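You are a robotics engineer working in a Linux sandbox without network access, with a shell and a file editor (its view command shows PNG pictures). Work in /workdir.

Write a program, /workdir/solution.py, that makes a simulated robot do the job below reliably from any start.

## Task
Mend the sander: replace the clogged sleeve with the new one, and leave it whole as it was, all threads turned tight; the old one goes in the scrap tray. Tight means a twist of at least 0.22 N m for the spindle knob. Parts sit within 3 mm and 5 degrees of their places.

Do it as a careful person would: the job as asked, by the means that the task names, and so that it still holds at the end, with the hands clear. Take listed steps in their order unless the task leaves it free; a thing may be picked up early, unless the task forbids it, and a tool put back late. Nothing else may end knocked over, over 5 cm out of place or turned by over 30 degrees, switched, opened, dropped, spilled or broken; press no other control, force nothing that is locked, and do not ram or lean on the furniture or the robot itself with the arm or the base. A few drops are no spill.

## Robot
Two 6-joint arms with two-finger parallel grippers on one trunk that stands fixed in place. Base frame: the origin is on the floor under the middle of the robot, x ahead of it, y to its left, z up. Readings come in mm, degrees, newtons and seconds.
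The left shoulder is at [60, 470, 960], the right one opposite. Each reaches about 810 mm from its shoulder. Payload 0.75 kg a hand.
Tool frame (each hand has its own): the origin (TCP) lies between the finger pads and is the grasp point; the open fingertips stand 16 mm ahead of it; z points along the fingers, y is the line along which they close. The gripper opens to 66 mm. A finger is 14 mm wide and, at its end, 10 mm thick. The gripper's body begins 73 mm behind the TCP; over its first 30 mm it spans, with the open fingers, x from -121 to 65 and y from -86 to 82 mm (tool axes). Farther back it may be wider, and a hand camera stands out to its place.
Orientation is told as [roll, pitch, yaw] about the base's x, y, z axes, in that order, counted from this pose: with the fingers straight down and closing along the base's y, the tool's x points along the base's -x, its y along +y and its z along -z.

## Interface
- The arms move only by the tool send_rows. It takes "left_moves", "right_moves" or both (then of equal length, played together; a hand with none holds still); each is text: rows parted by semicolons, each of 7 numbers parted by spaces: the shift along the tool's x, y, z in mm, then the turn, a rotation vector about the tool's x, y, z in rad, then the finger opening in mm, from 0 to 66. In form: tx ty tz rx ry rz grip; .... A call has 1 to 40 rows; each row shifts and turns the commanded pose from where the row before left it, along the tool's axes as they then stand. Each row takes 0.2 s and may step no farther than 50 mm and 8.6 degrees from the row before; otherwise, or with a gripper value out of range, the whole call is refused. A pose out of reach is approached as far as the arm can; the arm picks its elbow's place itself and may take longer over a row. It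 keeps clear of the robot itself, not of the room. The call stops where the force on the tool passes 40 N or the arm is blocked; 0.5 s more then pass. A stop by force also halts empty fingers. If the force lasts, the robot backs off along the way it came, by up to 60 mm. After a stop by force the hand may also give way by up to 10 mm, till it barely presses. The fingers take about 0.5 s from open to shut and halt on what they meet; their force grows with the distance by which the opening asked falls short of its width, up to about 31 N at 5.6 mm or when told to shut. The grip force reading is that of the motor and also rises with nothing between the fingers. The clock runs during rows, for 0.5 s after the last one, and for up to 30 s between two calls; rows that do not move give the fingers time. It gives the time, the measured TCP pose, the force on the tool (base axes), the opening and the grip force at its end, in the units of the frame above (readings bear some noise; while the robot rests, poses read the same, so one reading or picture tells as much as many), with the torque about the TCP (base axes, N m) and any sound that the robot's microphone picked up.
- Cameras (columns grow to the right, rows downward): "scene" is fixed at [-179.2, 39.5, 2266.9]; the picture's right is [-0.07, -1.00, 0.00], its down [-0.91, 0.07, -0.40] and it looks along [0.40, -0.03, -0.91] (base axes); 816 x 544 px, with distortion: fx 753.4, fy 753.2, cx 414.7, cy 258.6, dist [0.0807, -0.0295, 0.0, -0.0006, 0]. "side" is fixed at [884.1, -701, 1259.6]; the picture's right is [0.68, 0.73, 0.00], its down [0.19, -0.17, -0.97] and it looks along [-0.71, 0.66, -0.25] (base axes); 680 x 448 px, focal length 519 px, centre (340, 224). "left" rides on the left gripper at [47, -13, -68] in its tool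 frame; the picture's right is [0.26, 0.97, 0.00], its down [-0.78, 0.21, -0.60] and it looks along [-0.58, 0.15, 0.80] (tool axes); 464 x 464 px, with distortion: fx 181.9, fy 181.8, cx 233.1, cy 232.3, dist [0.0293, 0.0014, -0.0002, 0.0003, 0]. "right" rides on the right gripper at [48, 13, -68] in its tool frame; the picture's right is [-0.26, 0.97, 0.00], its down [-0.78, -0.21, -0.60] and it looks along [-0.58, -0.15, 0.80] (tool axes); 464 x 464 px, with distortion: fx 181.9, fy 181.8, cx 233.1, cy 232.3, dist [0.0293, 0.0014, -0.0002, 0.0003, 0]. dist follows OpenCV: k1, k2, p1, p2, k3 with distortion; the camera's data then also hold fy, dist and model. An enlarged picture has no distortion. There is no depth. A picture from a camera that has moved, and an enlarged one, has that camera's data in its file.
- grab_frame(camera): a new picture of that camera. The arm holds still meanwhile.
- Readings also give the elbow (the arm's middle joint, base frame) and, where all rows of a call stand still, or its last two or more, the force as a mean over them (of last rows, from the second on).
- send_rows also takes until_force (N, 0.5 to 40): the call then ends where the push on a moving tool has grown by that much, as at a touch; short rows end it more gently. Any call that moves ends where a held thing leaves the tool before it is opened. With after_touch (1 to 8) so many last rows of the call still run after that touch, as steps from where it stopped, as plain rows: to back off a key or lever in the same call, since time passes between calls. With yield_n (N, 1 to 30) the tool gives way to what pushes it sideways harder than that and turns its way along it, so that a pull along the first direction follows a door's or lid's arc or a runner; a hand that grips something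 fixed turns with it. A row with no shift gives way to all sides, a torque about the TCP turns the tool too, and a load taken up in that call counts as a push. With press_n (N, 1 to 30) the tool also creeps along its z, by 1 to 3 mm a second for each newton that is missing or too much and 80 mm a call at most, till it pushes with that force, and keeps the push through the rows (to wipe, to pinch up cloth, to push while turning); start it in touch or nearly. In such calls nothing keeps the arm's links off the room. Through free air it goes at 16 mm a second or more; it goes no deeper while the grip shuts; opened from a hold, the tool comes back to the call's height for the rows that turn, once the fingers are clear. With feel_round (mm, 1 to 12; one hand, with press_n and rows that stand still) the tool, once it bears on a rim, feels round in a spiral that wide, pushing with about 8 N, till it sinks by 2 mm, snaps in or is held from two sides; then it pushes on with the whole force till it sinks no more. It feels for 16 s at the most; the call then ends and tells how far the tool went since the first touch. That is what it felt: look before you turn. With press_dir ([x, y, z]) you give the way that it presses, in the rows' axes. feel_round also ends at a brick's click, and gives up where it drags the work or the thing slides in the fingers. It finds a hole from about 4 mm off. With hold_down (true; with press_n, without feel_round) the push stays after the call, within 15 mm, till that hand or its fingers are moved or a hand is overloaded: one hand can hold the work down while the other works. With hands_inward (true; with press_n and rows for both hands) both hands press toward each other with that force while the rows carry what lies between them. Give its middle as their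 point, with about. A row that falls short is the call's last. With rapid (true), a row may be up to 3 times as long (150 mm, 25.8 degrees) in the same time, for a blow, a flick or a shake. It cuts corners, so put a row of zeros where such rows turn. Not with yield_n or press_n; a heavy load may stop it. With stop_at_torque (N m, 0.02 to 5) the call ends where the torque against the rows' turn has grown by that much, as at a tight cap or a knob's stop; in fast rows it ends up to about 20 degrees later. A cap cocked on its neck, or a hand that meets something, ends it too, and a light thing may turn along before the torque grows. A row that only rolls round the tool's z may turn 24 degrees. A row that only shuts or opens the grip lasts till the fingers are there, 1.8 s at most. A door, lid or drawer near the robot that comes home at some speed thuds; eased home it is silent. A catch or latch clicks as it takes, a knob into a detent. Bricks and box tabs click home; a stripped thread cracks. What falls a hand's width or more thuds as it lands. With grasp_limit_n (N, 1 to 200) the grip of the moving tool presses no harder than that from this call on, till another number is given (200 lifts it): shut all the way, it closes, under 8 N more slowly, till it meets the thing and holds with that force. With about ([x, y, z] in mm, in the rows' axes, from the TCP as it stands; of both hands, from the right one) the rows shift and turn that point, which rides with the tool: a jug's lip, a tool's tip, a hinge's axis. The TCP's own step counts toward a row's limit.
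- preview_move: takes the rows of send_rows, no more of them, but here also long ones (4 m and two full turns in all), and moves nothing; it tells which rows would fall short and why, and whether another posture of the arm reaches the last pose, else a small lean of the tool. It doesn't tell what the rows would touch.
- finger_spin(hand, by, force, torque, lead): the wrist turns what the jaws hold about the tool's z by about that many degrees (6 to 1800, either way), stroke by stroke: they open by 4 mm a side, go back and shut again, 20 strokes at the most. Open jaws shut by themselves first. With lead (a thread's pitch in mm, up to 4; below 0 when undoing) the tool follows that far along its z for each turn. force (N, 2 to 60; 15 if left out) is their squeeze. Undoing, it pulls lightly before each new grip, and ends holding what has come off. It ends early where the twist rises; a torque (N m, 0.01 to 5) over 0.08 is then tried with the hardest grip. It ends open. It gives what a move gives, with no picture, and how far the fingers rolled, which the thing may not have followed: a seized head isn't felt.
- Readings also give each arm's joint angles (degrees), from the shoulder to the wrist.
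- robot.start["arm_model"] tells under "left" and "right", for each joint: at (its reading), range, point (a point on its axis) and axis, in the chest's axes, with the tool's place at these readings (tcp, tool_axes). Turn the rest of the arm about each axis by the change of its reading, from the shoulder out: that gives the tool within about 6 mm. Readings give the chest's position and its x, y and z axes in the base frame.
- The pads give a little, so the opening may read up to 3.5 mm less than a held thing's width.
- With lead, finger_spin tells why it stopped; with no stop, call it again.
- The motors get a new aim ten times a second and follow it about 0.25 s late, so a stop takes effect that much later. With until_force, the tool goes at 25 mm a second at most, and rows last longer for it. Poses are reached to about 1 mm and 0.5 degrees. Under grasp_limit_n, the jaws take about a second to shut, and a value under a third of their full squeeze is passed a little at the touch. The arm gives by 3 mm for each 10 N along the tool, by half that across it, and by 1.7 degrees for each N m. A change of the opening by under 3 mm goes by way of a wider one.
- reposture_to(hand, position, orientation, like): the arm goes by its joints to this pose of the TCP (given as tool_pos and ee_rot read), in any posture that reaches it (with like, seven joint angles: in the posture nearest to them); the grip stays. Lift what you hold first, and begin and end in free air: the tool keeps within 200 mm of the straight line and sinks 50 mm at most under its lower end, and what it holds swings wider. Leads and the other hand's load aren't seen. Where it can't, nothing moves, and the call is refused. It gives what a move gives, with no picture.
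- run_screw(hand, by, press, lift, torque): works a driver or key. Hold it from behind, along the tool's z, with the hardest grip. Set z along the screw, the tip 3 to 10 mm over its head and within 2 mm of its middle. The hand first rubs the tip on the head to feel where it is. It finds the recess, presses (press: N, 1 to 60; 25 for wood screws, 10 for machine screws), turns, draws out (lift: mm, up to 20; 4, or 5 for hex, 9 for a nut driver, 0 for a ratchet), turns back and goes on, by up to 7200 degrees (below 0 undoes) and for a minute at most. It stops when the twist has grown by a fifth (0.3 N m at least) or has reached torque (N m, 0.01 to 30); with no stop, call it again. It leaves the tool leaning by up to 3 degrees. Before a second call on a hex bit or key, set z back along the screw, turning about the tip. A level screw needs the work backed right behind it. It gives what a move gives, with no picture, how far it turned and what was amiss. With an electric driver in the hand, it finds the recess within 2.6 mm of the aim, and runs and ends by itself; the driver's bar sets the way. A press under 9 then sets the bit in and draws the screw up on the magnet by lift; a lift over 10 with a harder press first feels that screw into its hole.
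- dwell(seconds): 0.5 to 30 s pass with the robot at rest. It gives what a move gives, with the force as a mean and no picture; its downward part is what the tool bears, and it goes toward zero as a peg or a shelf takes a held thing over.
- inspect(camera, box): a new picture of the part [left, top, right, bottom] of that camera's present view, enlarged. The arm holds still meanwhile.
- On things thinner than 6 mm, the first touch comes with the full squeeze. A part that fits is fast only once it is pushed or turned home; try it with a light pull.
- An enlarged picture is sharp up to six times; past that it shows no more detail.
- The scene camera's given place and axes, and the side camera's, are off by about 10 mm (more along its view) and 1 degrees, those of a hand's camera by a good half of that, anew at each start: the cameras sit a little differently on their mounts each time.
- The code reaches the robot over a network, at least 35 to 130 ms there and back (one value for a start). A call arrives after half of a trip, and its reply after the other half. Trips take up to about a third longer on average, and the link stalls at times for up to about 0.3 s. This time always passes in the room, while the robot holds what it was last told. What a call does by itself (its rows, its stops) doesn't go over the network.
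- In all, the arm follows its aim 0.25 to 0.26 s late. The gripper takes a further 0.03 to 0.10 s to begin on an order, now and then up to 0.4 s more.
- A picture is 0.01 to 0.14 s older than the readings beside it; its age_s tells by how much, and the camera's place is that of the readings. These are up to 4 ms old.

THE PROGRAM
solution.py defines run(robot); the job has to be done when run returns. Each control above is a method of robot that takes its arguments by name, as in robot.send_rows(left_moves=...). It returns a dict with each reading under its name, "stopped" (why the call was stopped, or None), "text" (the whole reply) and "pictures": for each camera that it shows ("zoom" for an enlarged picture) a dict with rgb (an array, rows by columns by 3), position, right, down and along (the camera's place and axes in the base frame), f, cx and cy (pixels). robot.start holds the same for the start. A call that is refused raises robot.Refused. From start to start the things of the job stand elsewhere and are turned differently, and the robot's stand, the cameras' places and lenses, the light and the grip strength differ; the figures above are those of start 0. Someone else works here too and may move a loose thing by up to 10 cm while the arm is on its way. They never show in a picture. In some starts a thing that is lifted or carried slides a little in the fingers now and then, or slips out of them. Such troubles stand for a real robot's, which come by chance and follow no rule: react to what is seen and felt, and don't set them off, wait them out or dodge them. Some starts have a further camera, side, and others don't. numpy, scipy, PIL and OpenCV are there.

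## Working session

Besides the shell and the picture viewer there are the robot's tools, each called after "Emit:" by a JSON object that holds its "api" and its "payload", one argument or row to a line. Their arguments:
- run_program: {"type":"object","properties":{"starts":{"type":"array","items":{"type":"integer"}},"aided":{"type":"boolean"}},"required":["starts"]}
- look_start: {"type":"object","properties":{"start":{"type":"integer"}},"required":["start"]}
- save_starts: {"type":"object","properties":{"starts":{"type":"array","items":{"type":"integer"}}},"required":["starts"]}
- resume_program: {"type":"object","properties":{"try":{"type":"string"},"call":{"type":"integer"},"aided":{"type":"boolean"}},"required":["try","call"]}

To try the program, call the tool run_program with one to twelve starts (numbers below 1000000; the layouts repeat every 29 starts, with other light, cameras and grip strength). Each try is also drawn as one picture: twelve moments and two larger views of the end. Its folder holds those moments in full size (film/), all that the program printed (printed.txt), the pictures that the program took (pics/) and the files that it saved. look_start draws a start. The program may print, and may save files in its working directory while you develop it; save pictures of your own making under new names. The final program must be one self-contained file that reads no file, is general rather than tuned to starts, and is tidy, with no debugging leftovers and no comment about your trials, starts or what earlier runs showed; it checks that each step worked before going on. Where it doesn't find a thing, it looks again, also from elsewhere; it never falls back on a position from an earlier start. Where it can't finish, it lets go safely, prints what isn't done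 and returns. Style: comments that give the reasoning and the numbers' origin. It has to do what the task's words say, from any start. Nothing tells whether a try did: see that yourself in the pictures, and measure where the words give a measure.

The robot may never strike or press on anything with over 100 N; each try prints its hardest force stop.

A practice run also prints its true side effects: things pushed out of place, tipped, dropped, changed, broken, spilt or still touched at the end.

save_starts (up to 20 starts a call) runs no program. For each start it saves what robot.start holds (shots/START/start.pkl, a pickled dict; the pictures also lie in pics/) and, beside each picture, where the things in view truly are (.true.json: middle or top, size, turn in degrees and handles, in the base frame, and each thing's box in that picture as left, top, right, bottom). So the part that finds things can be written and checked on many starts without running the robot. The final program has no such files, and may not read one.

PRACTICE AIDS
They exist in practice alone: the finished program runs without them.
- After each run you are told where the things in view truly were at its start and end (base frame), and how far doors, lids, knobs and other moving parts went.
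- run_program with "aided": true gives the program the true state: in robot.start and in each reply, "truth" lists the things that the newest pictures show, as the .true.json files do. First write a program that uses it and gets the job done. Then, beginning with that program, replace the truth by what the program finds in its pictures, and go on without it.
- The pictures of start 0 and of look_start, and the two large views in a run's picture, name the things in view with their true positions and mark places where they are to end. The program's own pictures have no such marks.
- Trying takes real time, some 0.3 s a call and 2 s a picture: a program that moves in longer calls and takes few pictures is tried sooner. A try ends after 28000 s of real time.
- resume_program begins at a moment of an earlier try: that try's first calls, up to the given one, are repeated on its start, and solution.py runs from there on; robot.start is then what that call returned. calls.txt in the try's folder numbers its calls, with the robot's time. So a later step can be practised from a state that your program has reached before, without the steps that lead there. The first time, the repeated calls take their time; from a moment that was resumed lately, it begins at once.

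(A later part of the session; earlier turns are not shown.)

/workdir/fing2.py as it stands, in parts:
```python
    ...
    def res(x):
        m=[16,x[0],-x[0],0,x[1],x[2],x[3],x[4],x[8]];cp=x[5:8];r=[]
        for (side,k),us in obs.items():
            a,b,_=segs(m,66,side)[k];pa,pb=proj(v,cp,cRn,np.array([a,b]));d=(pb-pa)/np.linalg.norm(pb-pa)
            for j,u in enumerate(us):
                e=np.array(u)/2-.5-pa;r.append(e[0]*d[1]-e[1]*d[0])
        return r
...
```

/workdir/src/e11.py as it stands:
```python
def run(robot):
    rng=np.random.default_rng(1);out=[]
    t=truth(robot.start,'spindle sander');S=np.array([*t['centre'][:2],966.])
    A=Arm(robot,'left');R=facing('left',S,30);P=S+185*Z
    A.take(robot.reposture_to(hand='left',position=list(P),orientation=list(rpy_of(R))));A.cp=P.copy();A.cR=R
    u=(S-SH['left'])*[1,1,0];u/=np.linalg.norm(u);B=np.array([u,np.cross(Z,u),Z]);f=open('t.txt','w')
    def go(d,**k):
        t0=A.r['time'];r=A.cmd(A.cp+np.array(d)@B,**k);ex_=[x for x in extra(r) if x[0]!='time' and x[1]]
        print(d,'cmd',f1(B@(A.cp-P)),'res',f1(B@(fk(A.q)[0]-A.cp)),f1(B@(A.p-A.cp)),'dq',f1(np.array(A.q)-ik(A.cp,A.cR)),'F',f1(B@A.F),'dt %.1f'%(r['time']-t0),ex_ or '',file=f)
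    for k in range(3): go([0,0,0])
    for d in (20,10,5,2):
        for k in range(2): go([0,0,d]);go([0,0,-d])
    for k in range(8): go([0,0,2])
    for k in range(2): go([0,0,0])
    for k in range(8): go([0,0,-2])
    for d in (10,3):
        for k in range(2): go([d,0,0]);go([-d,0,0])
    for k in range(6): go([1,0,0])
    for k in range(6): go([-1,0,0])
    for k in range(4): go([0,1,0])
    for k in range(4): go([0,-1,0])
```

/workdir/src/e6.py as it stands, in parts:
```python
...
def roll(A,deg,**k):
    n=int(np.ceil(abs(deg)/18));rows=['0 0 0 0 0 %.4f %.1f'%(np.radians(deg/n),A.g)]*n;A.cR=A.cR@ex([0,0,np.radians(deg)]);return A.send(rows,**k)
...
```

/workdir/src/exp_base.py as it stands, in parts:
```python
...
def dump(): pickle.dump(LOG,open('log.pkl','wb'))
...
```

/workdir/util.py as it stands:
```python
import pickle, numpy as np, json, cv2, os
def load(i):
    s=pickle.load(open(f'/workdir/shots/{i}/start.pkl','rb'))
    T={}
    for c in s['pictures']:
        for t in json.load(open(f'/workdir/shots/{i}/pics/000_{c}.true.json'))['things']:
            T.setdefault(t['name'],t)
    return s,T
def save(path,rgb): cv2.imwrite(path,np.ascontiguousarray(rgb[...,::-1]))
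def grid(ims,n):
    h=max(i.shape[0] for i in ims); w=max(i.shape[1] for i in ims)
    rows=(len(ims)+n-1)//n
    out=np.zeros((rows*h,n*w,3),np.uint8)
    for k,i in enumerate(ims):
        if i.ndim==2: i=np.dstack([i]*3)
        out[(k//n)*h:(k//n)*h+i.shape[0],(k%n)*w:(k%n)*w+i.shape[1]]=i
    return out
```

View /workdir/v/f.png

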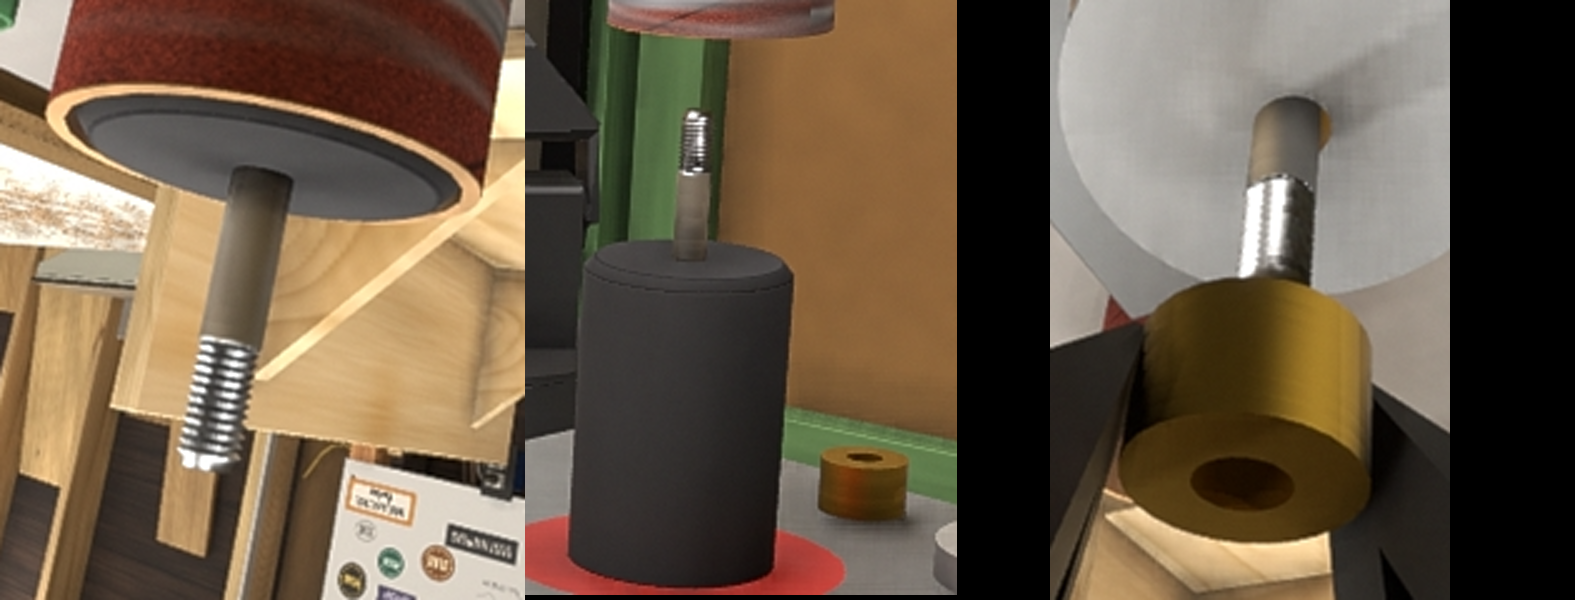

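```bash
cd /workdir && cat > src/a_geom.py <<'E'
import cv2
import numpy as np
from scipy.ndimage import gaussian_filter1d
from scipy.optimize import least_squares
from scipy.spatial.transform import Rotation

inv, norm = np.linalg.inv, np.linalg.norm
rad, deg = np.radians, np.degrees
UP = np.array([0.0, 0.0, 1.0])


class Trouble(Exception):
    """A step could not be done or could not be confirmed."""


# ---------------------------------------------------------------- poses (4 x 4, mm)

def turn(vector):
    return Rotation.from_rotvec(vector).as_matrix()


def turn_of(matrix):
    return Rotation.from_matrix(matrix[:3, :3]).as_rotvec()


def pose(place=(0, 0, 0), axes=np.eye(3)):
    out = np.eye(4)
    out[:3, :3], out[:3, 3] = axes, place
    return out


def step(x):
    """The pose of a shift x[:3] and a rotation vector x[3:]."""
    return pose(x[:3], turn(x[3:]))


def step_of(matrix):
    return np.r_[matrix[:3, 3], turn_of(matrix)]


def apply(matrix, points):
    return np.asarray(points, float) @ matrix[:3, :3].T + matrix[:3, 3]


def shifted(matrix, by):
    return pose(by) @ matrix


def about_y(angle):
    return turn([0, angle, 0])


def about_z(angle):
    return turn([0, 0, angle])


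def heading(vector):
    return np.arctan2(vector[1], vector[0])


def lean(matrix):
    """Degrees between a pose's z and the vertical."""
    return deg(np.arccos(np.clip(matrix[2, 2], -1, 1)))


def lattice(*spans):
    """All combinations of the given values, one to a row."""
    return np.stack(np.meshgrid(*spans, indexing="ij"), -1).reshape(-1, len(spans)).astype(float)


def span(half, stride):
    count = int(np.ceil(half / stride))
    return np.arange(-count, count + 1) * stride
E
cat > src/b_vision.py <<'E'


# ---------------------------------------------------------------- shapes

class Shape:
    """A thing that stands along its own z. Solids (radius, from, to) hide what is behind them;
    rims (radius, height, slack) and walls (radius, from, to, slack) are the edges it shows.
    Slack is how far, in mm, an edge may lie from the model."""

    def __init__(self, name, height, solids, rims, walls):
        self.name, self.height, self.solids, self.rims, self.walls = name, height, solids, rims, walls
        self.radius = max(solid[0] for solid in solids)

    def edges(self, eye):
        """Rows of point, tangent and slack, as seen from this place in the shape's frame."""
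        out = []
        for radius, z, slack in self.rims:
            a = np.linspace(0, 2 * np.pi, int(14 + 1.6 * radius), endpoint=False)
            out.append(rows(radius * np.cos(a), radius * np.sin(a), z, -np.sin(a), np.cos(a), 0, slack))
        for radius, low, high, slack in self.walls:
            z = np.linspace(low + 1.5, high - 1.5, int(3 + (high - low) / 4))
            graze = np.arccos(min(1.0, radius / max(norm(eye[:2]), 1e-6)))
            for a in heading(eye) + np.array([-graze, graze]):
                out.append(rows(radius * np.cos(a), radius * np.sin(a), z, 0, 0, 1, slack))
        return np.vstack(out)

    def hides(self, points, eye):
        """Which points lie behind a solid. The solids are shrunk a little, to spare their own edges."""
        hidden = np.zeros(len(points), bool)
        way = eye - points
        rise = np.where(abs(way[:, 2]) < 1e-6, 1e-6, way[:, 2])
        nearest = -(points[:, :2] * way[:, :2]).sum(1) / ((way[:, :2] ** 2).sum(1) + 1e-9)
        for radius, low, high in self.solids:
            a, b = (low + 0.1 - points[:, 2]) / rise, (high - 0.1 - points[:, 2]) / rise
            first, last = np.maximum(np.minimum(a, b), 0), np.minimum(np.maximum(a, b), 1)
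            at = np.clip(nearest, first, last)[:, None]
            hidden |= (first < last) & (norm(points[:, :2] + at * way[:, :2], axis=1) < radius - 0.1)
        return hidden


def rows(*columns):
    return np.stack(np.broadcast_arrays(*columns), 1).astype(float)


class Star(Shape):
    """The knob: five lobes, one of them along its x, over a round hub. Being black, the star shows
    its outline only: the lower edge of the flanks that face the eye, the upper edge of the others."""
    MEAN, LOBE, LOW, HIGH = 17.8, 2.4, 8.5, 19.5

    def edges(self, eye):
        a = np.linspace(0, 2 * np.pi, 90, endpoint=False)
        flat = (self.MEAN + self.LOBE * np.cos(5 * a))[:, None] * np.c_[np.cos(a), np.sin(a)]
        along = np.roll(flat, -1, 0) - np.roll(flat, 1, 0)
        along /= norm(along, axis=1, keepdims=True)
        facing = ((eye[:2] - flat) * np.c_[along[:, 1], -along[:, 0]]).sum(1) > 0
        z = np.where(facing, self.LOW, self.HIGH)
        # An edge belongs to the outline only if the sight line misses the star at its other face.
        other = flat + (eye[:2] - flat) * ((self.LOW + self.HIGH - 2 * z) / (eye[2] - z + 1e-6))[:, None]
        clear = norm(other, axis=1) > self.MEAN + self.LOBE * np.cos(5 * np.arctan2(other[:, 1], other[:, 0]))
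        return np.vstack([super().edges(eye), rows(*flat.T, z, *along.T, 0, 0.3)[clear]])


class Table(Shape):
    """The sander's square table, its red ring, and the drum and stud that stand on it."""
    HALF = 99.5

    def edges(self, eye):
        t, h = np.linspace(-0.92, 0.92, 24) * self.HALF, self.HALF
        sides = [rows(s * h, t, 0, 0, 1, 0, 0.8) for s in (-1, 1)] + [rows(t, s * h, 0, 1, 0, 0, 0.8) for s in (-1, 1)]
        return np.vstack([super().edges(eye)] + sides)


RING = 41.8
SANDER = Table("sander", 114, [(25, 0, 72), (23, 72, 76), (3.9, 76, 114)],
               [(RING, 0, 0.1), (25, 0, 0.3), (23, 76, 0.4)], [(25, 0, 72, 0.15), (3.9, 77, 113, 0.15)])
SLEEVE = Shape("sleeve", 76, [(27.5, 0, 76)], [(27.5, 0, 0.2), (27.5, 76, 0.15), (25.3, 76, 0.2)], [(27.5, 0, 76, 0.15)])
WASHER = Shape("washer", 9, [(28, 0, 9)], [(28, 0, 0.15), (28, 9, 0.1), (4.5, 9, 0.1)], [(28, 0, 9, 0.1)])
COLLAR = Shape("collar", 14, [(11, 0, 14)], [(11, 0, 0.1), (11, 14, 0.1), (4.5, 14, 0.1)], [(11, 0, 14, 0.1)])
KNOB = Star("knob", 20, [(9, 0, 8), (15, 8.5, 19.5)], [(9, 0, 0.3), (4.6, 20, 0.2)], [(9, 0, 8, 0.2)])
KNOB.radius = Star.MEAN + Star.LOBE
KNOB_ROUND = Shape("knob", 20, [(9, 0, 8), (21, 8, 20)], [(4.6, 20, 0.3)], [])

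FINGER_X = 3.4


class Fingers:
    """The two fingers in the tool frame: wedges that widen from a 10 mm wide tip, 16 mm ahead of
    the TCP. Corner points are (x, y outward of the pad, z), measured from their outlines."""
    TIP_OUT, TIP_NEAR, TIP_FAR = (5.13, 1.05, 16), (5.13, 0.05, 16), (-5.13, 0.05, 16)
    BACK_OUT, BACK_FAR = (12.67, 20.34, -25), (-19.9, 4.06, -25)

    def __init__(self, gap):
        self.gap = gap

    def edges(self, eye=None):
        """Tangents run so that the edge's normal in the picture points away from the finger."""
        out = []
        for side in (-1, 1):
            for a, b, way, at in ((self.TIP_OUT, self.BACK_OUT, 1, np.linspace(0.08, 1, 24)),
                                  (self.TIP_NEAR, self.TIP_FAR, -1, np.linspace(0.2, 0.8, 8)),
                                  (self.TIP_FAR, self.BACK_FAR, -1, np.linspace(0.08, 1, 24))):
                a, b = [np.array([x + FINGER_X, side * (self.gap / 2 + y), z]) for x, y, z in (a, b)]
                out.append(rows(*(a + np.outer(at, b - a)).T, *(side * way * (b - a) / norm(b - a)), 0.1))
        return np.vstack(out)

    def hides(self, points, eye):
        hidden = np.zeros(len(points), bool)
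        for side in (-1, 1):
            corner = np.array([FINGER_X, side * self.gap / 2, 16])
            faces = np.array([[0, 0, 1], [0, -side, 0], [0, side, 0.47], [1, 0, 0.18], [-1, 0, 0.36]])
            limits = np.array([0.7, -0.3, 2.0, 6.0, 6.0])
            start, end = (points - corner) @ faces.T - limits, (eye - corner) @ faces.T - limits
            cross = start / np.where(start == end, 1e-9, start - end)
            first = np.where(start > 0, np.where(end > 0, 2, cross), 0).max(1)
            last = np.where((end > 0) & (start <= 0), cross, 1).min(1)
            hidden |= first < last
        return hidden


# ---------------------------------------------------------------- pictures

def sample(image, at):
    flat = np.asarray(at, np.float32).reshape(-1, 2)
    out = np.zeros((len(flat),) + image.shape[2:], np.float32)
    for k in range(0, len(flat), 30000):  # remap takes no more than 32767 columns
        part = flat[None, k:k + 30000]
        out[k:k + 30000] = cv2.remap(image, part, None, cv2.INTER_LINEAR, borderMode=cv2.BORDER_REPLICATE)[0]
    return out.reshape(at.shape[:-1] + image.shape[2:])


class View:
    """A picture with its lens. Points are in the camera's frame: right, down, along."""

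    def __init__(self, picture):
        self.rgb = picture["rgb"].astype(np.float32)
        self.size = np.array(self.rgb.shape[1::-1])
        self.focal = np.array([picture["f"], picture.get("fy", picture["f"])])
        self.centre = np.array([picture["cx"], picture["cy"]]) - 0.5
        self.dist = np.array(picture.get("dist", np.zeros(5)), float)
        axes = np.array([picture["right"], picture["down"], picture["along"]]).T
        self.told = pose(picture["position"], Rotation.from_matrix(axes).as_matrix())
        self.tone = 16 * np.sqrt(self.rgb + 4)  # gives edges in the shade the weight of lit ones
        self.fields = {}

    def pixels(self, points):
        x, y = np.moveaxis(points[..., :2] / np.maximum(points[..., 2:], 1e-3), -1, 0)
        k1, k2, p1, p2, k3 = self.dist
        r = np.minimum(x * x + y * y, 6)
        k = 1 + r * (k1 + r * (k2 + r * k3))
        bent = [x * k + 2 * p1 * x * y + p2 * (r + 2 * x * x), y * k + p1 * (r + 2 * y * y) + 2 * p2 * x * y]
        return np.clip(np.stack(bent, -1) * self.focal + self.centre, -1e4, 1e4)

    def rays(self, pixels):
        pixels = np.asarray(pixels, float)
        ray = np.concatenate([(pixels - self.centre) / self.focal, np.ones(pixels.shape[:-1] + (1,))], -1)
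        for _ in range(8):
            ray[..., :2] += (pixels - self.pixels(ray)) / self.focal
        return ray

    def inside(self, pixels, margin=3):
        return ((pixels > margin) & (pixels < self.size - 1 - margin)).all(-1)

    def project(self, placed, edges):
        """Pixels and unit normals of edges that belong to a thing at this pose."""
        at = self.pixels(apply(placed, edges[:, :3]))
        along = self.pixels(apply(placed, edges[:, :3] + 0.1 * edges[:, 3:6])) - at
        along /= norm(along, axis=1, keepdims=True) + 1e-9
        return at, np.c_[along[:, 1], -along[:, 0]]

    def tint(self, channel):
        """How far one colour stands over the other two, whatever the brightness."""
        own, total = self.rgb[..., channel], self.rgb.sum(2)
        return cv2.GaussianBlur(255 * (1.5 * own - total / 2) / (total + 30), (0, 0), 0.7)

    def field(self, blur):
        """The direction of the edge at each pixel (as cosine and sine of twice its angle), near 1 in
        length for any clear edge, so that a faint one counts as much as a strong one."""
        if 0 not in self.fields:
            image = cv2.GaussianBlur(self.tone, (0, 0), 0.8)
            gx, gy = cv2.Sobel(image, -1, 1, 0) / 8, cv2.Sobel(image, -1, 0, 1) / 8
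            xx, yy, xy = [cv2.GaussianBlur(g.mean(2), (0, 0), 0.8) for g in (gx * gx, gy * gy, gx * gy)]
            self.fields[0] = np.dstack([xx - yy, 2 * xy]) / (xx + yy + 3)[..., None]
        if blur not in self.fields:
            self.fields[blur] = cv2.GaussianBlur(self.fields[0], (0, 0), blur)
        return self.fields[blur]

    def find_edges(self, at, normals, reach, image=None):
        """Along each normal, the offset and strength of the best edge within reach. With an image of
        one channel, only edges that rise along the normal count."""
        offsets = np.arange(-reach - 3, reach + 3.01, 0.5)
        line = at[:, None] + offsets[:, None] * normals[:, None]
        beside = (normals[:, ::-1] * [1, -1])[:, None]
        profile = sum(sample(self.tone if image is None else image, line + k * beside) for k in (-1.5, 0, 1.5)) / 3
        slope = 2 * gaussian_filter1d(profile, 1.4, axis=1, order=1)
        slope = (np.sqrt((slope ** 2).mean(2)) if image is None else slope)[:, 4:-4]
        offsets = offsets[5:-5]
        before, here, after = slope[:, :-2], slope[:, 1:-1], slope[:, 2:]
        merit = np.where((here >= before) & (here > after), np.sqrt(np.maximum(here, 0)), 0)
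        best = (merit * np.exp(-0.5 * (offsets / reach) ** 2)).argmax(1)
        a, b, c, found = [x[np.arange(len(best)), best] for x in (before, here, after, merit)]
        return offsets[best] + 0.25 * (a - c) / np.minimum(a - 2 * b + c, -1e-6) * (found > 0), found ** 2


class Outline:
    """The edges that a thing shows to a camera. Its pieces are (shape, pose in the thing's frame);
    the things that may stand in the way are (shape, pose in the camera's frame)."""

    def __init__(self, view, pieces, blockers=()):
        self.view, self.pieces, self.blockers = view, pieces, list(blockers)

    def visible(self, placed):
        eye, out = inv(placed)[:3, 3], []
        for shape, at in self.pieces:
            edges = shape.edges(apply(inv(at), eye))
            out.append(np.c_[apply(at, edges[:, :3]), edges[:, 3:6] @ at[:3, :3].T, edges[:, 6]])
        edges = np.vstack(out)
        points = apply(placed, edges[:, :3])
        seen = (points[:, 2] > 15) & self.view.inside(self.view.pixels(points))
        for shape, at in [(shape, placed @ at) for shape, at in self.pieces] + self.blockers:
            seen &= ~shape.hides(apply(inv(at), points), inv(at)[:3, 3])
        return edges[seen]

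    def scores(self, placed, steps, blur):
        """How well the edges agree with the picture after each of these small steps (1 at best)."""
        edges = self.visible(placed)
        if len(edges) < 12:
            return np.zeros(len(steps))
        _, n = self.view.project(placed, edges)
        doubled = np.c_[n[:, 0] ** 2 - n[:, 1] ** 2, 2 * n[:, 0] * n[:, 1]]
        moved = edges[:, :3] @ turn(steps[:, 3:]).transpose(0, 2, 1) + steps[:, None, :3]
        at = self.view.pixels(apply(placed, moved))
        return ((sample(self.view.field(blur), at) * doubled).sum(2) * self.view.inside(at)).mean(1)

    def refine(self, placed, expected, spread, reaches=(4, 2.5, 2)):
        """Pulls the edges onto those of the picture, the pose being held to the expected one within
        the spread (mm and rad). Gives the pose, the share of edges that were met, and their number."""
        view, met = self.view, np.zeros(0, bool)
        for reach in reaches:
            edges = self.visible(placed)
            if len(edges) < 12:
                return placed, 0.0, 0
            at, normals = view.project(placed, edges)
            offset, strength = view.find_edges(at, normals, reach)
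            target = at + offset[:, None] * normals
            sigma = np.hypot(0.35, edges[:, 6] * view.focal[0] / apply(placed, edges[:, :3])[:, 2])
            trust = np.clip((strength - 1) / 4, 0, 1)

            def miss(trial):
                return ((view.pixels(apply(trial, edges[:, :3])) - target) * normals).sum(1) / sigma

            for _ in range(4):
                r = miss(placed)
                slopes = np.stack([(miss(placed @ step(1e-4 * x)) - r) / 1e-4 for x in np.eye(6)], 1)
                # Neighbouring points share their errors, so four of them count as one.
                weight = trust / (1 + (r / (0.6 * reach)) ** 2) ** 2 / 4
                pull = step_of(inv(expected) @ placed) / spread ** 2
                placed = placed @ step(-np.linalg.solve(slopes.T @ (weight[:, None] * slopes) + np.diag(spread ** -2.0),
                                                        slopes.T @ (weight * r) + pull))
            met = (abs(miss(placed)) < 1.8) & (strength > 2)
        return placed, met.mean(), met.sum()

    def fit(self, expected, spread, steps, blur=2, leads=4):
        """Refines the few most promising steps from the expected pose and keeps the best."""
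        scores, fits = self.scores(expected, steps, blur), []
        scaled = steps * [1, 1, 1, *[self.pieces[0][0].radius * 2] * 3]
        for _ in range(leads):
            best = scores.argmax()
            fits.append(self.refine(expected @ step(steps[best]), expected, spread))
            scores[norm(scaled - scaled[best], axis=1) < 3] = -1
        return max(fits, key=lambda fit: fit[1] * np.sqrt(fit[2]))


def find_ring(view, expected, degrees):
    """Swings and scales the sander's expected pose about the camera till its ring is red inside and
    grey outside. Gives that pose and the step in redness."""
    red, eye = np.clip(view.tint(0), 15, 60), inv(expected)[:3, 3]
    a = np.linspace(0, 2 * np.pi, 48, endpoint=False)
    circle = RING * np.c_[np.cos(a), np.sin(a), 0 * a]
    circle = circle[~Shape("stack", 0, [(31, 0, 86), (24, 100, 120)], [], []).hides(circle, eye)]
    if len(circle) < 8:
        return expected, 0.0
    swings = turn(rad(lattice(span(degrees, 0.6), span(degrees, 0.6), [0])))
    best = (0.0, expected)
    for scale in 1 + span(degrees / 100, 0.04):
        scaled = pose(scale * expected[:3, 3], expected[:3, :3])
        inner, outer = [view.pixels(apply(scaled, k * circle) @ swings.transpose(0, 2, 1)) for k in (0.95, 1.05)]
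        contrast = ((sample(red, inner) - sample(red, outer)) * view.inside(outer)).mean(1)
        if contrast.max() > best[0]:
            best = (contrast.max(), pose(apply(pose(axes=swings[contrast.argmax()]), scaled[:3, 3]), expected[:3, :3]))
    return best[1], best[0]


def find_sander(outline, expected, degrees):
    """The ring fixes the table's middle; all other edges then fix how the table is turned about it."""
    placed, contrast = find_ring(outline.view, expected, degrees + 2)
    if contrast < 8:
        return expected, 0.0, 0
    ring = Outline(outline.view, [(Shape("ring", 0, [(31, 0, 86)], [(RING, 0, 0.1)], []), pose())], outline.blockers)
    placed = ring.refine(placed, placed, np.r_[10, 10, 10, rad([0.5, 0.5, 0.1])], (4, 2.5))[0]
    stride = max(0.6, degrees / 8)
    steps = lattice([0], [0], [0], rad(span(degrees, stride)), rad(span(degrees, stride)), rad(span(degrees, 1.5 * stride)))
    return outline.fit(placed, np.r_[5, 5, 5, rad([degrees] * 3) / 2], steps)
E
cat > dev.py <<'E'
import sys,glob,time
from util import *
for f in ('a_geom','b_vision'): exec(open(f'/workdir/src/{f}.py').read())
np.set_printoptions(suppress=True,linewidth=170,precision=2)
def draw(o,placed,k=1,col=(0,255,0),im=None):
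    v=o.view
    if im is None: im=cv2.resize(v.rgb.astype(np.uint8),None,fx=k,fy=k,interpolation=cv2.INTER_CUBIC)
    e=o.visible(placed)
    for a in v.pixels(apply(placed,e[:,:3])): cv2.circle(im,tuple(np.round(((a+.5)*k-.5)*8).astype(int).tolist()),8,col,-1,cv2.LINE_AA,3)
    return im
def fkq(q,h='left'):
    q=rad(q);s=-1 if h=='left' else 1
    R=about_z(s*q[0])@about_y(q[1]);p=np.array([60,-s*470,960.])+R@[59.55,0,300]
    R=R@about_y(q[3]);p=p+R@[0,0,300];R=R@about_z(s*q[4])@about_y(q[5])@about_z(s*q[6])
    return pose(p+R@[0,0,199.7],R)
def log(r): return pickle.load(open(f'/workdir/runs/{r}/log.pkl','rb'))
E
cat > t1.py <<'E'
from dev import *
from fing2 import cRn
_,C=pickle.load(open('fm.pkl','rb'));ims=[];res={}
full=[(SANDER,pose()),(SLEEVE,pose()),(WASHER,pose([0,0,77])),(COLLAR,pose([0,0,86])),(KNOB_ROUND,pose([0,0,100]))]
for j,s in enumerate((1,4,6,9,13,15)):
    L=log(f'005_start{s}');_,T=load(s);t=T['spindle sander']
    W=pose([*t['centre'][:2],966],about_z(rad(t['yaw']+90)));c=C[j];X=pose(c[:3]+[3.4,0,0],turn(c[3:])@cRn)
    for k in range(7):
        l=L[k];v=View(l['pic']);F=fkq(l['q']);o=Outline(v,full,[(Fingers(l['gap']),inv(X))]);t0=time.time()
        M,sh,n=find_sander(o,inv(F@X)@W,10)
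        Tt=W@inv(M)@inv(X);print(s,l['tag'],'%.2f %d'%(sh,n),(Tt[:3,3]-F[:3,3]).round(1),deg(turn_of(Tt@inv(F))).round(1),'%.1fs'%(time.time()-t0));res[s,k]=(M,Tt,l['q'],sh,X)
        if k in(0,2,3,4) and j in(0,3): ims.append(draw(o,M,2)[0:464,232:696])
save('v/f.png',grid(ims,4));pickle.dump(res,open('poses5.pkl','wb'))
E
python t1.py
```

```text
1 a 0.89 284 [ -5.  -13.3   8.6] [-2.9 -5.4 -1.8] 1.0s
1 b 0.95 300 [ -4.4 -14.5   4.2] [-3.2 -5.2 -1.5] 0.5s
1 c 0.90 230 [ -2.2 -15.5  16.9] [-5.4 -7.  -2. ] 0.3s
1 d 0.23 80 [-39.2 -16.1  11.2] [5.1 1.1 8.5] 0.7s
1 e 0.91 217 [ -3.3 -14.4   9. ] [-4.5 -5.8 -2. ] 0.4s
1 f 0.90 241 [ -5.5 -13.4   1. ] [-3.1 -5.2 -2.3] 0.6s
1 g 0.00 0 [0. 0. 0.] [-0. -0. -0.] 0.1s
4 a 0.90 289 [ 1.1 -0.8  1.2] [-0.5 -0.7  0.3] 0.6s
4 b 0.91 291 [-0.  -2.7  0.2] [ 0.  -0.8  1.7] 0.4s
4 c 0.89 227 [-0.2 -1.6  0.5] [-0.2 -1.   0.7] 0.5s
4 d 0.92 280 [-1.2 -2.6  1.2] [-0.7 -0.6  0.9] 0.5s
4 e 0.93 227 [ 0.  -1.4  0.3] [-0.1 -0.6  0.1] 0.3s
4 f 0.82 208 [-0.3 -1.7  0.1] [ 0.1 -1.1  1.1] 0.3s
4 g 0.00 0 [0. 0. 0.] [ 0. -0.  0.] 0.1s
6 a 0.89 294 [ 4.4  2.2 -1.4] [ 3.6 -1.6 -0.4] 0.6s
6 b 0.90 293 [ 4.6  2.6 -0.8] [ 3.5 -1.4 -0.6] 0.4s
6 c 0.90 244 [ 3.6  1.8 -0.5] [ 3.2 -1.5 -1.9] 0.4s
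6 d 0.93 321 [ 1.9 -0.  -4.7] [ 3.9 -2.2 -1.5] 0.5s
6 e 0.92 254 [ 3.4  1.4 -1.4] [ 3.5 -1.2 -0.7] 0.4s
6 f 0.86 225 [ 3.5  1.7 -1.2] [ 3.3 -1.5 -0.5] 0.4s
6 g 0.00 0 [ 0.  0. -0.] [-0. -0. -0.] 0.1s
9 a 0.93 299 [-4.2 -5.2  4.7] [-4.8  1.2  1.6] 0.7s
9 b 0.94 301 [-3.3 -4.5  2.5] [-4.5  1.1  1.1] 0.6s
9 c 0.92 237 [-2.9 -4.5  2.8] [-4.6  0.6  1.3] 0.4s
9 d 0.91 260 [-3.1 -0.5  6.7] [-5.5  1.5  1.6] 1.0s
9 e 0.93 236 [-3.  -4.2  2.6] [-4.5  1.1  1.1] 0.4s
9 f 0.86 229 [-3.1 -4.   3. ] [-4.3  0.6  1.5] 0.4s
9 g 0.00 0 [-0. -0.  0.] [ 0. -0.  0.] 0.1s
13 a 0.92 297 [-1.4 -3.8  5.7] [ 0.3 -3.6 -1.4] 0.7s
13 b 0.92 300 [-0.7 -3.   3.3] [-0.  -3.4 -3.1] 0.5s
13 c 0.92 249 [-2.1 -4.3  1.5] [-0.2 -3.3 -2. ] 0.4s
13 d 0.90 257 [-4.5 -4.3  7.2] [ 0.7 -4.  -1.8] 0.4s
13 e 0.92 231 [-1.8 -4.3  1.2] [-0.1 -3.  -2.2] 0.4s
13 f 0.89 232 [-1.7 -4.   1.3] [ 0.1 -3.4 -2.3] 0.4s
13 g 0.00 0 [-0. -0.  0.] [ 0. -0.  0.] 0.1s
15 a 0.94 310 [-0.7 -0.   0. ] [-1.1  1.5 -0.7] 0.6s
15 b 0.95 300 [-1.5  0.4 -0.6] [-1.1  1.6  0.1] 0.5s
15 c 0.91 232 [-0.5  1.2 -0.4] [-1.4  1.5 -0.7] 0.4s
15 d 0.94 292 [-0.7  1.4 -0.6] [-1.3  1.2  1.1] 0.4s
15 e 0.92 234 [-0.   1.8  0.1] [-1.2  1.7 -0.8] 0.4s
15 f 0.85 210 [-0.8  1.5  0.1] [-1.   1.2  0.1] 0.6s
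15 g 0.00 0 [0. 0. 0.] [-0. -0. -0.] 0.1s
```

View /workdir/v/f.png

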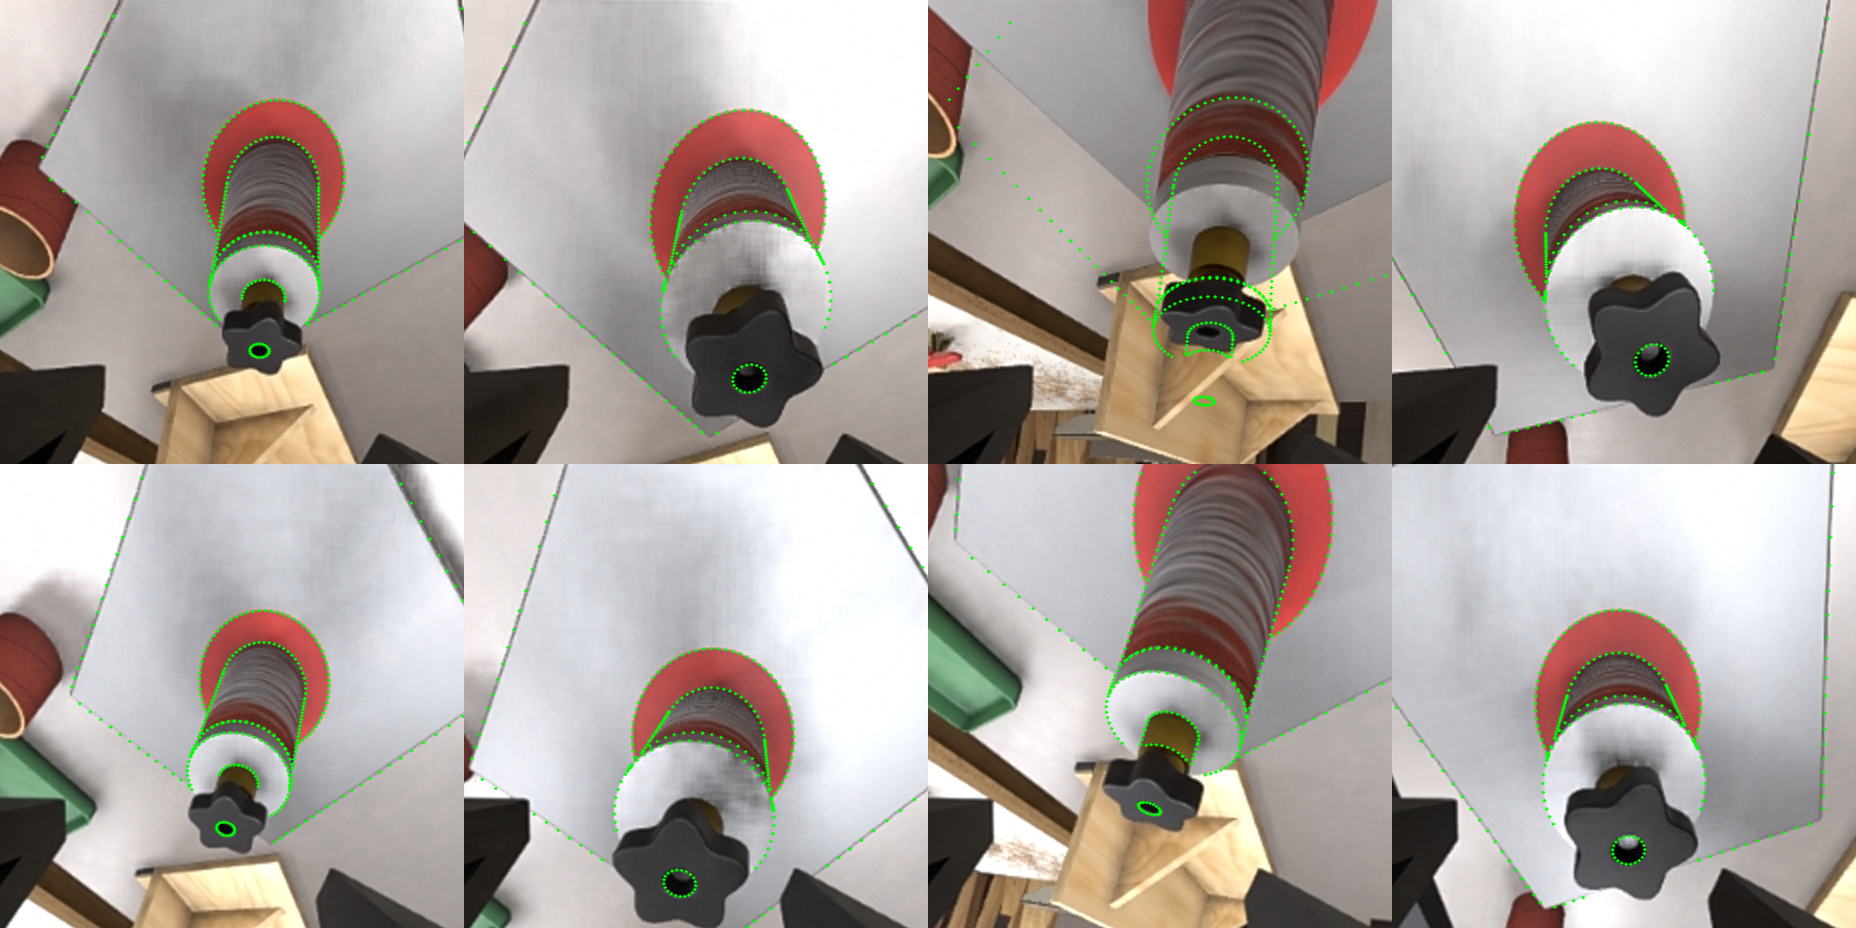

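```bash
cd /workdir && cat > t2.py <<'E'
from dev import *
from fing2 import cRn
_,C=pickle.load(open('fm.pkl','rb'))
full=[(SANDER,pose()),(SLEEVE,pose()),(WASHER,pose([0,0,77])),(COLLAR,pose([0,0,86])),(KNOB_ROUND,pose([0,0,100]))]
for j,s in enumerate((1,4)):
    L=log(f'014_start{s}');_,T=load(s);t=T['spindle sander']
    W=pose([*t['centre'][:2],966],about_z(rad(t['yaw']+90)));c=C[j];X=pose(c[:3]+[3.4,0,0],turn(c[3:])@cRn);D=[]
    for l in L:
        v=View(l['pic']);F=fkq(l['q']);o=Outline(v,full,[(Fingers(l['gap']),inv(X))])
        M,sh,n=find_sander(o,inv(F@X)@W,10)
        Tt=W@inv(M)@inv(X);top=apply(F@X@M,[0,0,114]);B=about_z(rad(45));D.append(np.r_[sh,B@(top-apply(W,[0,0,114])),deg(B@turn_of(Tt@inv(F))),B@(l['p']-F[:3,3])])
    D=np.array(D);print(D if s==1 else '',D.std(0))
# joint offset model
res=pickle.load(open('poses5.pkl','rb'))
for s in (1,4,6,9,13,15):
    O=[res[s,k] for k in range(7) if res[s,k][3]>.7 and (s,k)!=(1,2)]
    def f(x):
        dq=np.insert(x[:6],2,0);r=[]
        for M,Tt,q,_,X in O:
            F=fkq(np.array(q)+dq);r+=[Tt[:3,3]-F[:3,3],deg(turn_of(Tt@inv(F)))*2]
        return np.r_[np.concatenate(r),x/4]
    o=least_squares(f,np.zeros(6));print(s,o.x,np.sqrt((o.fun[:-6].reshape(-1,6)**2).mean(0))/[1,1,1,2,2,2])
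E
python t2.py
```

```text
[[  0.37 -12.4   10.91 -10.75   2.18  -1.89  -5.38  -0.03  -0.58   0.84]
 [  0.    -0.    -0.     0.     0.    -0.     0.    -0.32   0.3   -0.48]
 [  0.     0.     0.     0.    -0.     0.    -0.    -0.27  -0.01   0.97]
 [  0.     0.    -0.     0.    -0.     0.     0.    -1.43   0.06   2.02]
 [  0.     0.     0.     0.    -0.     0.     0.     0.92   0.34   0.4 ]
 [  0.    -0.     0.     0.     0.    -0.     0.    -0.61   0.11   0.55]
 [  0.     0.     0.     0.    -0.    -0.     0.     0.41  -0.03  -0.02]
 [  0.     0.     0.     0.    -0.     0.     0.     0.84  -0.52  -0.7 ]
 [  0.     0.    -0.     0.     0.    -0.     0.     0.36   0.    -0.3 ]
 [  0.     0.     0.     0.    -0.    -0.     0.    -0.78  -1.39  -0.8 ]
 [  0.     0.     0.     0.     0.     0.    -0.     0.4   -0.31   0.72]
 [  0.    -0.    -0.     0.     0.    -0.     0.    -0.23   0.28   0.28]
 [  0.    -0.     0.     0.    -0.    -0.    -0.     0.79  -0.48  -0.22]
 [  0.    -0.    -0.    -0.    -0.     0.    -0.     0.27  -0.72  -0.18]] [0.1  3.19 2.81 2.77 0.56 0.49 1.39 0.65 0.47 0.74]
 [0.34 5.44 0.65 4.47 0.26 0.84 2.7  0.54 0.61 0.72]
1 [ 2.08 -2.8   3.98 -1.34 -6.55 -0.28] [1.34 2.47 3.37 0.8  0.7  0.34]
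4 [ 0.47 -0.23  0.3  -0.66 -0.75  1.16] [0.52 0.72 0.28 0.14 0.17 0.58]
6 [ 0.95  0.84 -0.93 -3.5   1.02 -1.11] [0.87 0.67 1.69 0.3  0.31 0.54]
9 [-0.94 -1.48  1.75  3.76 -2.63  1.38] [0.55 0.75 1.52 0.25 0.22 0.28]
13 [ 1.31 -1.45  1.69 -1.74 -2.75 -1.36] [0.82 0.89 2.23 0.19 0.27 0.48]
15 [-0.82 -0.18  0.29  2.1   0.04 -0.33] [0.55 0.45 0.41 0.16 0.23 0.44]
```

```bash
cd /workdir && cat > t2.py <<'E'
from dev import *
from fing2 import cRn
_,C=pickle.load(open('fm.pkl','rb'))
full=[(SANDER,pose()),(SLEEVE,pose()),(WASHER,pose([0,0,77])),(COLLAR,pose([0,0,86])),(KNOB_ROUND,pose([0,0,100]))]
ims=[]
for j,s,dq in ((0,1,[2.08,-2.8,0,3.98,-1.34,-6.55,-.28]),(1,4,[.47,-.23,0,.3,-.66,-.75,1.16])):
    L=log(f'014_start{s}');_,T=load(s);t=T['spindle sander']
    W=pose([*t['centre'][:2],966],about_z(rad(t['yaw']+90)));c=C[j];X=pose(c[:3]+[3.4,0,0],turn(c[3:])@cRn);D=[]
    for l in L:
        v=View(l['pic']);F=fkq(np.array(l['q'])+dq);o=Outline(v,full,[(Fingers(l['gap']),inv(X))])
        M,sh,n=o.fit(inv(F@X)@W,np.r_[4,4,4,rad([1,1,1])],lattice(*[span(7.5,1.5)]*3,[0],[0],[0]))
        Tt=W@inv(M)@inv(X);top=apply(F@X@M,[0,0,114]);B=about_z(rad(45));D.append(np.r_[sh,n,B@(top-apply(W,[0,0,114])),deg(B@turn_of(Tt@inv(F))),B@(l['p']-fkq(l['q'])[:3,3])])
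    D=np.array(D);print(D,D.std(0));ims.append(draw(o,M,2)[0:464,232:696])
save('v/f.png',grid(ims,4))
E
python t2.py
```

```text
[[  0.92 147.    -1.47  -1.91  -1.1    0.64  -0.44  -0.04  -0.03  -0.58   0.84]
 [  0.93 119.    -1.89  -1.27  -1.23   0.51  -0.31  -0.16  -0.32   0.3   -0.48]
 [  0.9   81.    -1.57  -2.37  -1.     0.63  -0.52  -0.18  -0.27  -0.01   0.97]
 [  0.95  75.    -1.83  -2.06  -0.49   0.56  -0.53  -0.14  -1.43   0.06   2.02]
 [  0.89  79.    -1.24  -2.89  -0.43   0.58  -0.36  -0.11   0.92   0.34   0.4 ]
 [  0.89  71.    -1.73  -2.45   0.2    0.62  -0.35  -0.12  -0.61   0.11   0.55]
 [  0.92 146.    -2.16  -1.51  -1.19   0.57  -0.38  -0.22   0.41  -0.03  -0.02]
 [  0.91 128.    -2.04  -1.82  -1.12   0.63  -0.35  -0.15   0.84  -0.52  -0.7 ]
 [  0.91 121.    -1.95  -1.55  -1.06   0.59  -0.3   -0.24   0.36   0.    -0.3 ]
 [  0.91 122.    -1.82  -1.49  -1.11   0.61  -0.33  -0.21  -0.78  -1.39  -0.8 ]
 [  0.96 107.    -1.51  -1.41  -1.67   0.52  -0.44  -0.12   0.4   -0.31   0.72]
 [  0.92  95.    -1.95  -2.15  -0.61   0.54  -0.35  -0.13  -0.23   0.28   0.28]
 [  0.94 106.    -1.52  -2.01  -0.87   0.61  -0.31  -0.11   0.79  -0.48  -0.22]
 [  0.93 103.    -1.8   -1.63  -1.3    0.53  -0.38  -0.11   0.27  -0.72  -0.18]] [ 0.02 24.01  0.25  0.44  0.45  0.04  0.07  0.05  0.65  0.47  0.74]
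[[  0.89 170.     0.08   0.28  -0.16   0.12  -0.44  -0.36  -0.61  -0.08  -0.29]
 [  0.9  163.    -0.58  -0.07  -0.67  -0.13  -0.16  -0.02  -0.49   0.99  -1.01]
 [  0.84 115.    -0.24   0.3    0.7   -0.17   0.12  -0.06   0.4   -1.06  -1.32]
 [  0.89 109.    -0.06  -0.47  -0.27  -0.11   0.01   0.01  -0.22   0.54   0.05]
 [  0.88 122.    -0.23  -0.39  -0.04  -0.15  -0.01   0.02  -0.61  -0.29   0.64]
 [  0.86 113.    -0.39  -0.24   0.14  -0.17   0.01  -0.03  -0.24  -0.74  -0.44]
 [  0.92 184.    -0.11  -0.04   0.12  -0.05  -0.15   0.07   0.08  -0.44   0.92]
 [  0.88 167.    -0.1   -0.04  -0.09   0.25  -0.5   -0.25  -0.4    0.44  -0.25]
 [  0.9  169.    -0.07   0.08   0.85  -0.1    0.04  -0.03   0.16   0.55  -0.17]
 [  0.91 167.    -0.23  -0.28  -0.29  -0.06  -0.1    0.01   0.06   1.1    0.09]
 [  0.87 145.    -0.33   0.27  -0.48  -0.11  -0.08  -0.06  -0.48   0.09   1.43]
 [  0.9  146.    -0.14   0.11   0.2    0.14  -0.23  -0.23   1.04   0.52  -0.58]
 [  0.88 154.     0.11   0.54   0.53   0.19  -0.21  -0.28   1.11  -0.26  -0.84]
 [  0.88 155.    -0.26   0.39   0.42  -0.15   0.05  -0.09   0.36  -0.02   0.15]] [ 0.02 23.56  0.18  0.29  0.43  0.14  0.18  0.13  0.54  0.61  0.72]
```

```bash
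cd /workdir && python - <<'E'
from dev import *
C=[];J=[]
for i in range(40):
    s,T=load(i);C.append(np.r_[s['chest position'],np.array(s['chest axes']).ravel()])
    J.append([norm(fkq(s[h+'_joint angles'],h)[:3,3]-s[h+'_tool_pos']) for h in('left','right')])
print(np.array(C).min(0),np.array(C).max(0),np.max(J,0))
print(s['arm_model']['left'] if 0 else '')
for i in range(29):
    s,T=load(i);t=T['spindle sander'];W=pose([*t['centre'][:2],966],about_z(rad(t['yaw']+90)))
    n=apply(inv(W),T['new sleeve']['centre']);sh=apply(inv(W),[60,-470,960]);rl=np.array([-64,-64,0])
    tr=apply(inv(W),T['scrap tray']['centre']) if 'scrap tray' in T else np.zeros(3)
    print(i,n[:2].round(),'clr',norm(np.maximum(abs(n[:2])-100,0)).round(),'hd',deg(heading(n-sh)).round(),'d',norm((n-sh)[:2]).round(),'tray',tr[:2].round(),norm((tr-sh)[:2]).round(),norm(tr[:2]-n[:2]).round(),'relay',norm((rl-sh)[:2]).round(),deg(heading(rl-sh)).round(),np.round(s['left_tool_pos']))
ims=[cv2.resize(load(i)[0]['pictures']['scene']['rgb'],None,fx=.6,fy=.6,interpolation=cv2.INTER_AREA) for i in (12,17,21,22,20,13)]
save('v/f.png',grid(ims,3))
E
```

```text
[ -1.6  -1.7 958.4   1.    0.    0.    0.    1.    0.    0.    0.    1. ] [  1.    1.3 961.1   1.    0.    0.    0.    1.    0.    0.    0.    1. ] [1.87 1.89]

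0 [ 174. -138.] clr 83.0 hd 53.0 d 639.0 tray [ 140. -361.] 453.0 226.0 relay 604.0 76.0 [ 301.  470. 1158.]
1 [ -93. -169.] clr 69.0 hd 44.0 d 499.0 tray [-117. -313.] 390.0 147.0 relay 594.0 49.0 [ 300.  471. 1156.]
2 [  28. -209.] clr 109.0 hd 43.0 d 532.0 tray [ -87. -354.] 350.0 185.0 relay 589.0 60.0 [ 301.  469. 1156.]
3 [  66. -169.] clr 69.0 hd 65.0 d 550.0 tray [ 148. -323.] 465.0 174.0 relay 612.0 80.0 [ 300.  471. 1157.]
4 [ -21. -177.] clr 77.0 hd 44.0 d 580.0 tray [ -47. -344.] 458.0 169.0 relay 636.0 54.0 [ 285.  211. 1214.]
5 [  11. -207.] clr 107.0 hd 56.0 d 541.0 tray [  35. -343.] 453.0 138.0 relay 633.0 69.0 [ 282.  214. 1215.]
6 [-105. -180.] clr 80.0 hd 57.0 d 483.0 tray [ -85. -319.] 390.0 140.0 relay 604.0 60.0 [ 285.  212. 1214.]
7 [  29. -166.] clr 66.0 hd 53.0 d 545.0 tray [  -5. -358.] 382.0 195.0 relay 587.0 66.0 [ 299.  469. 1156.]
8 [  21. -197.] clr 97.0 hd 60.0 d 441.0 tray [ -13. -364.] 285.0 171.0 relay 531.0 75.0 [ 302.  470. 1157.]
9 [-148. -159.] clr 76.0 hd 33.0 d 484.0 tray [-119. -327.] 445.0 171.0 relay 607.0 36.0 [ 294.  196. 1213.]
10 [   0. -168.] clr 68.0 hd 36.0 d 525.0 tray [-105. -287.] 372.0 159.0 relay 548.0 49.0 [ 300.  469. 1157.]
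11 [  96. -186.] clr 86.0 hd 61.0 d 578.0 tray [ 148. -350.] 477.0 171.0 relay 639.0 79.0 [ 286.  211. 1215.]
12 [ 134. -195.] clr 101.0 hd 44.0 d 623.0 tray [ -66. -351.] 372.0 254.0 relay 616.0 66.0 [ 302.  470. 1156.]
13 [-102. -171.] clr 72.0 hd 40.0 d 586.0 tray [-126. -324.] 481.0 155.0 relay 687.0 45.0 [ 291.  202. 1214.]
14 [ -46. -195.] clr 95.0 hd 59.0 d 485.0 tray [  99. -291.] 506.0 174.0 relay 595.0 67.0 [ 301.  469. 1157.]
15 [  39. -230.] clr 130.0 hd 68.0 d 416.0 tray [ 218. -290.] 469.0 189.0 relay 554.0 84.0 [ 301.  470. 1157.]
16 [  -2. -221.] clr 121.0 hd 76.0 d 481.0 tray [ 142. -324.] 448.0 178.0 relay 627.0 85.0 [ 300.  471. 1156.]
17 [ -96. -262.] clr 162.0 hd 56.0 d 414.0 tray [0. 0.] 688.0 279.0 relay 601.0 64.0 [ 291.  204. 1214.]
18 [  80. -169.] clr 69.0 hd 51.0 d 514.0 tray [ 130. -322.] 448.0 161.0 relay 536.0 70.0 [ 301.  470. 1157.]
19 [ 127. -170.] clr 75.0 hd 69.0 d 550.0 tray [ 196. -316.] 453.0 161.0 relay 619.0 89.0 [ 292.  202. 1213.]
20 [  54. -231.] clr 131.0 hd 26.0 d 534.0 tray [  -2. -361.] 437.0 142.0 relay 539.0 47.0 [ 300.  470. 1157.]
21 [-141. -148.] clr 63.0 hd 37.0 d 529.0 tray [0. 0.] 731.0 204.0 relay 641.0 39.0 [ 300.  191. 1215.]
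22 [  77. -160.] clr 60.0 hd 42.0 d 600.0 tray [ -88. -306.] 380.0 220.0 relay 585.0 59.0 [ 301.  469. 1156.]
23 [-141. -154.] clr 67.0 hd 45.0 d 484.0 tray [ -88. -338.] 425.0 191.0 relay 602.0 46.0 [ 300.  469. 1157.]
24 [ -78. -196.] clr 96.0 hd 38.0 d 440.0 tray [-121. -332.] 332.0 142.0 relay 540.0 48.0 [ 300.  470. 1156.]
25 [  78. -175.] clr 75.0 hd 48.0 d 617.0 tray [ -58. -332.] 409.0 208.0 relay 629.0 64.0 [ 271.  228. 1214.]
26 [-131. -196.] clr 101.0 hd 37.0 d 432.0 tray [-121. -343.] 372.0 148.0 relay 569.0 44.0 [ 300.  470. 1156.]
27 [  19. -184.] clr 84.0 hd 66.0 d 556.0 tray [ 163. -321.] 524.0 199.0 relay 645.0 77.0 [ 272.  227. 1214.]
28 [  61. -167.] clr 67.0 hd 57.0 d 539.0 tray [ 109. -366.] 425.0 205.0 relay 580.0 73.0 [ 301.  471. 1157.]
```

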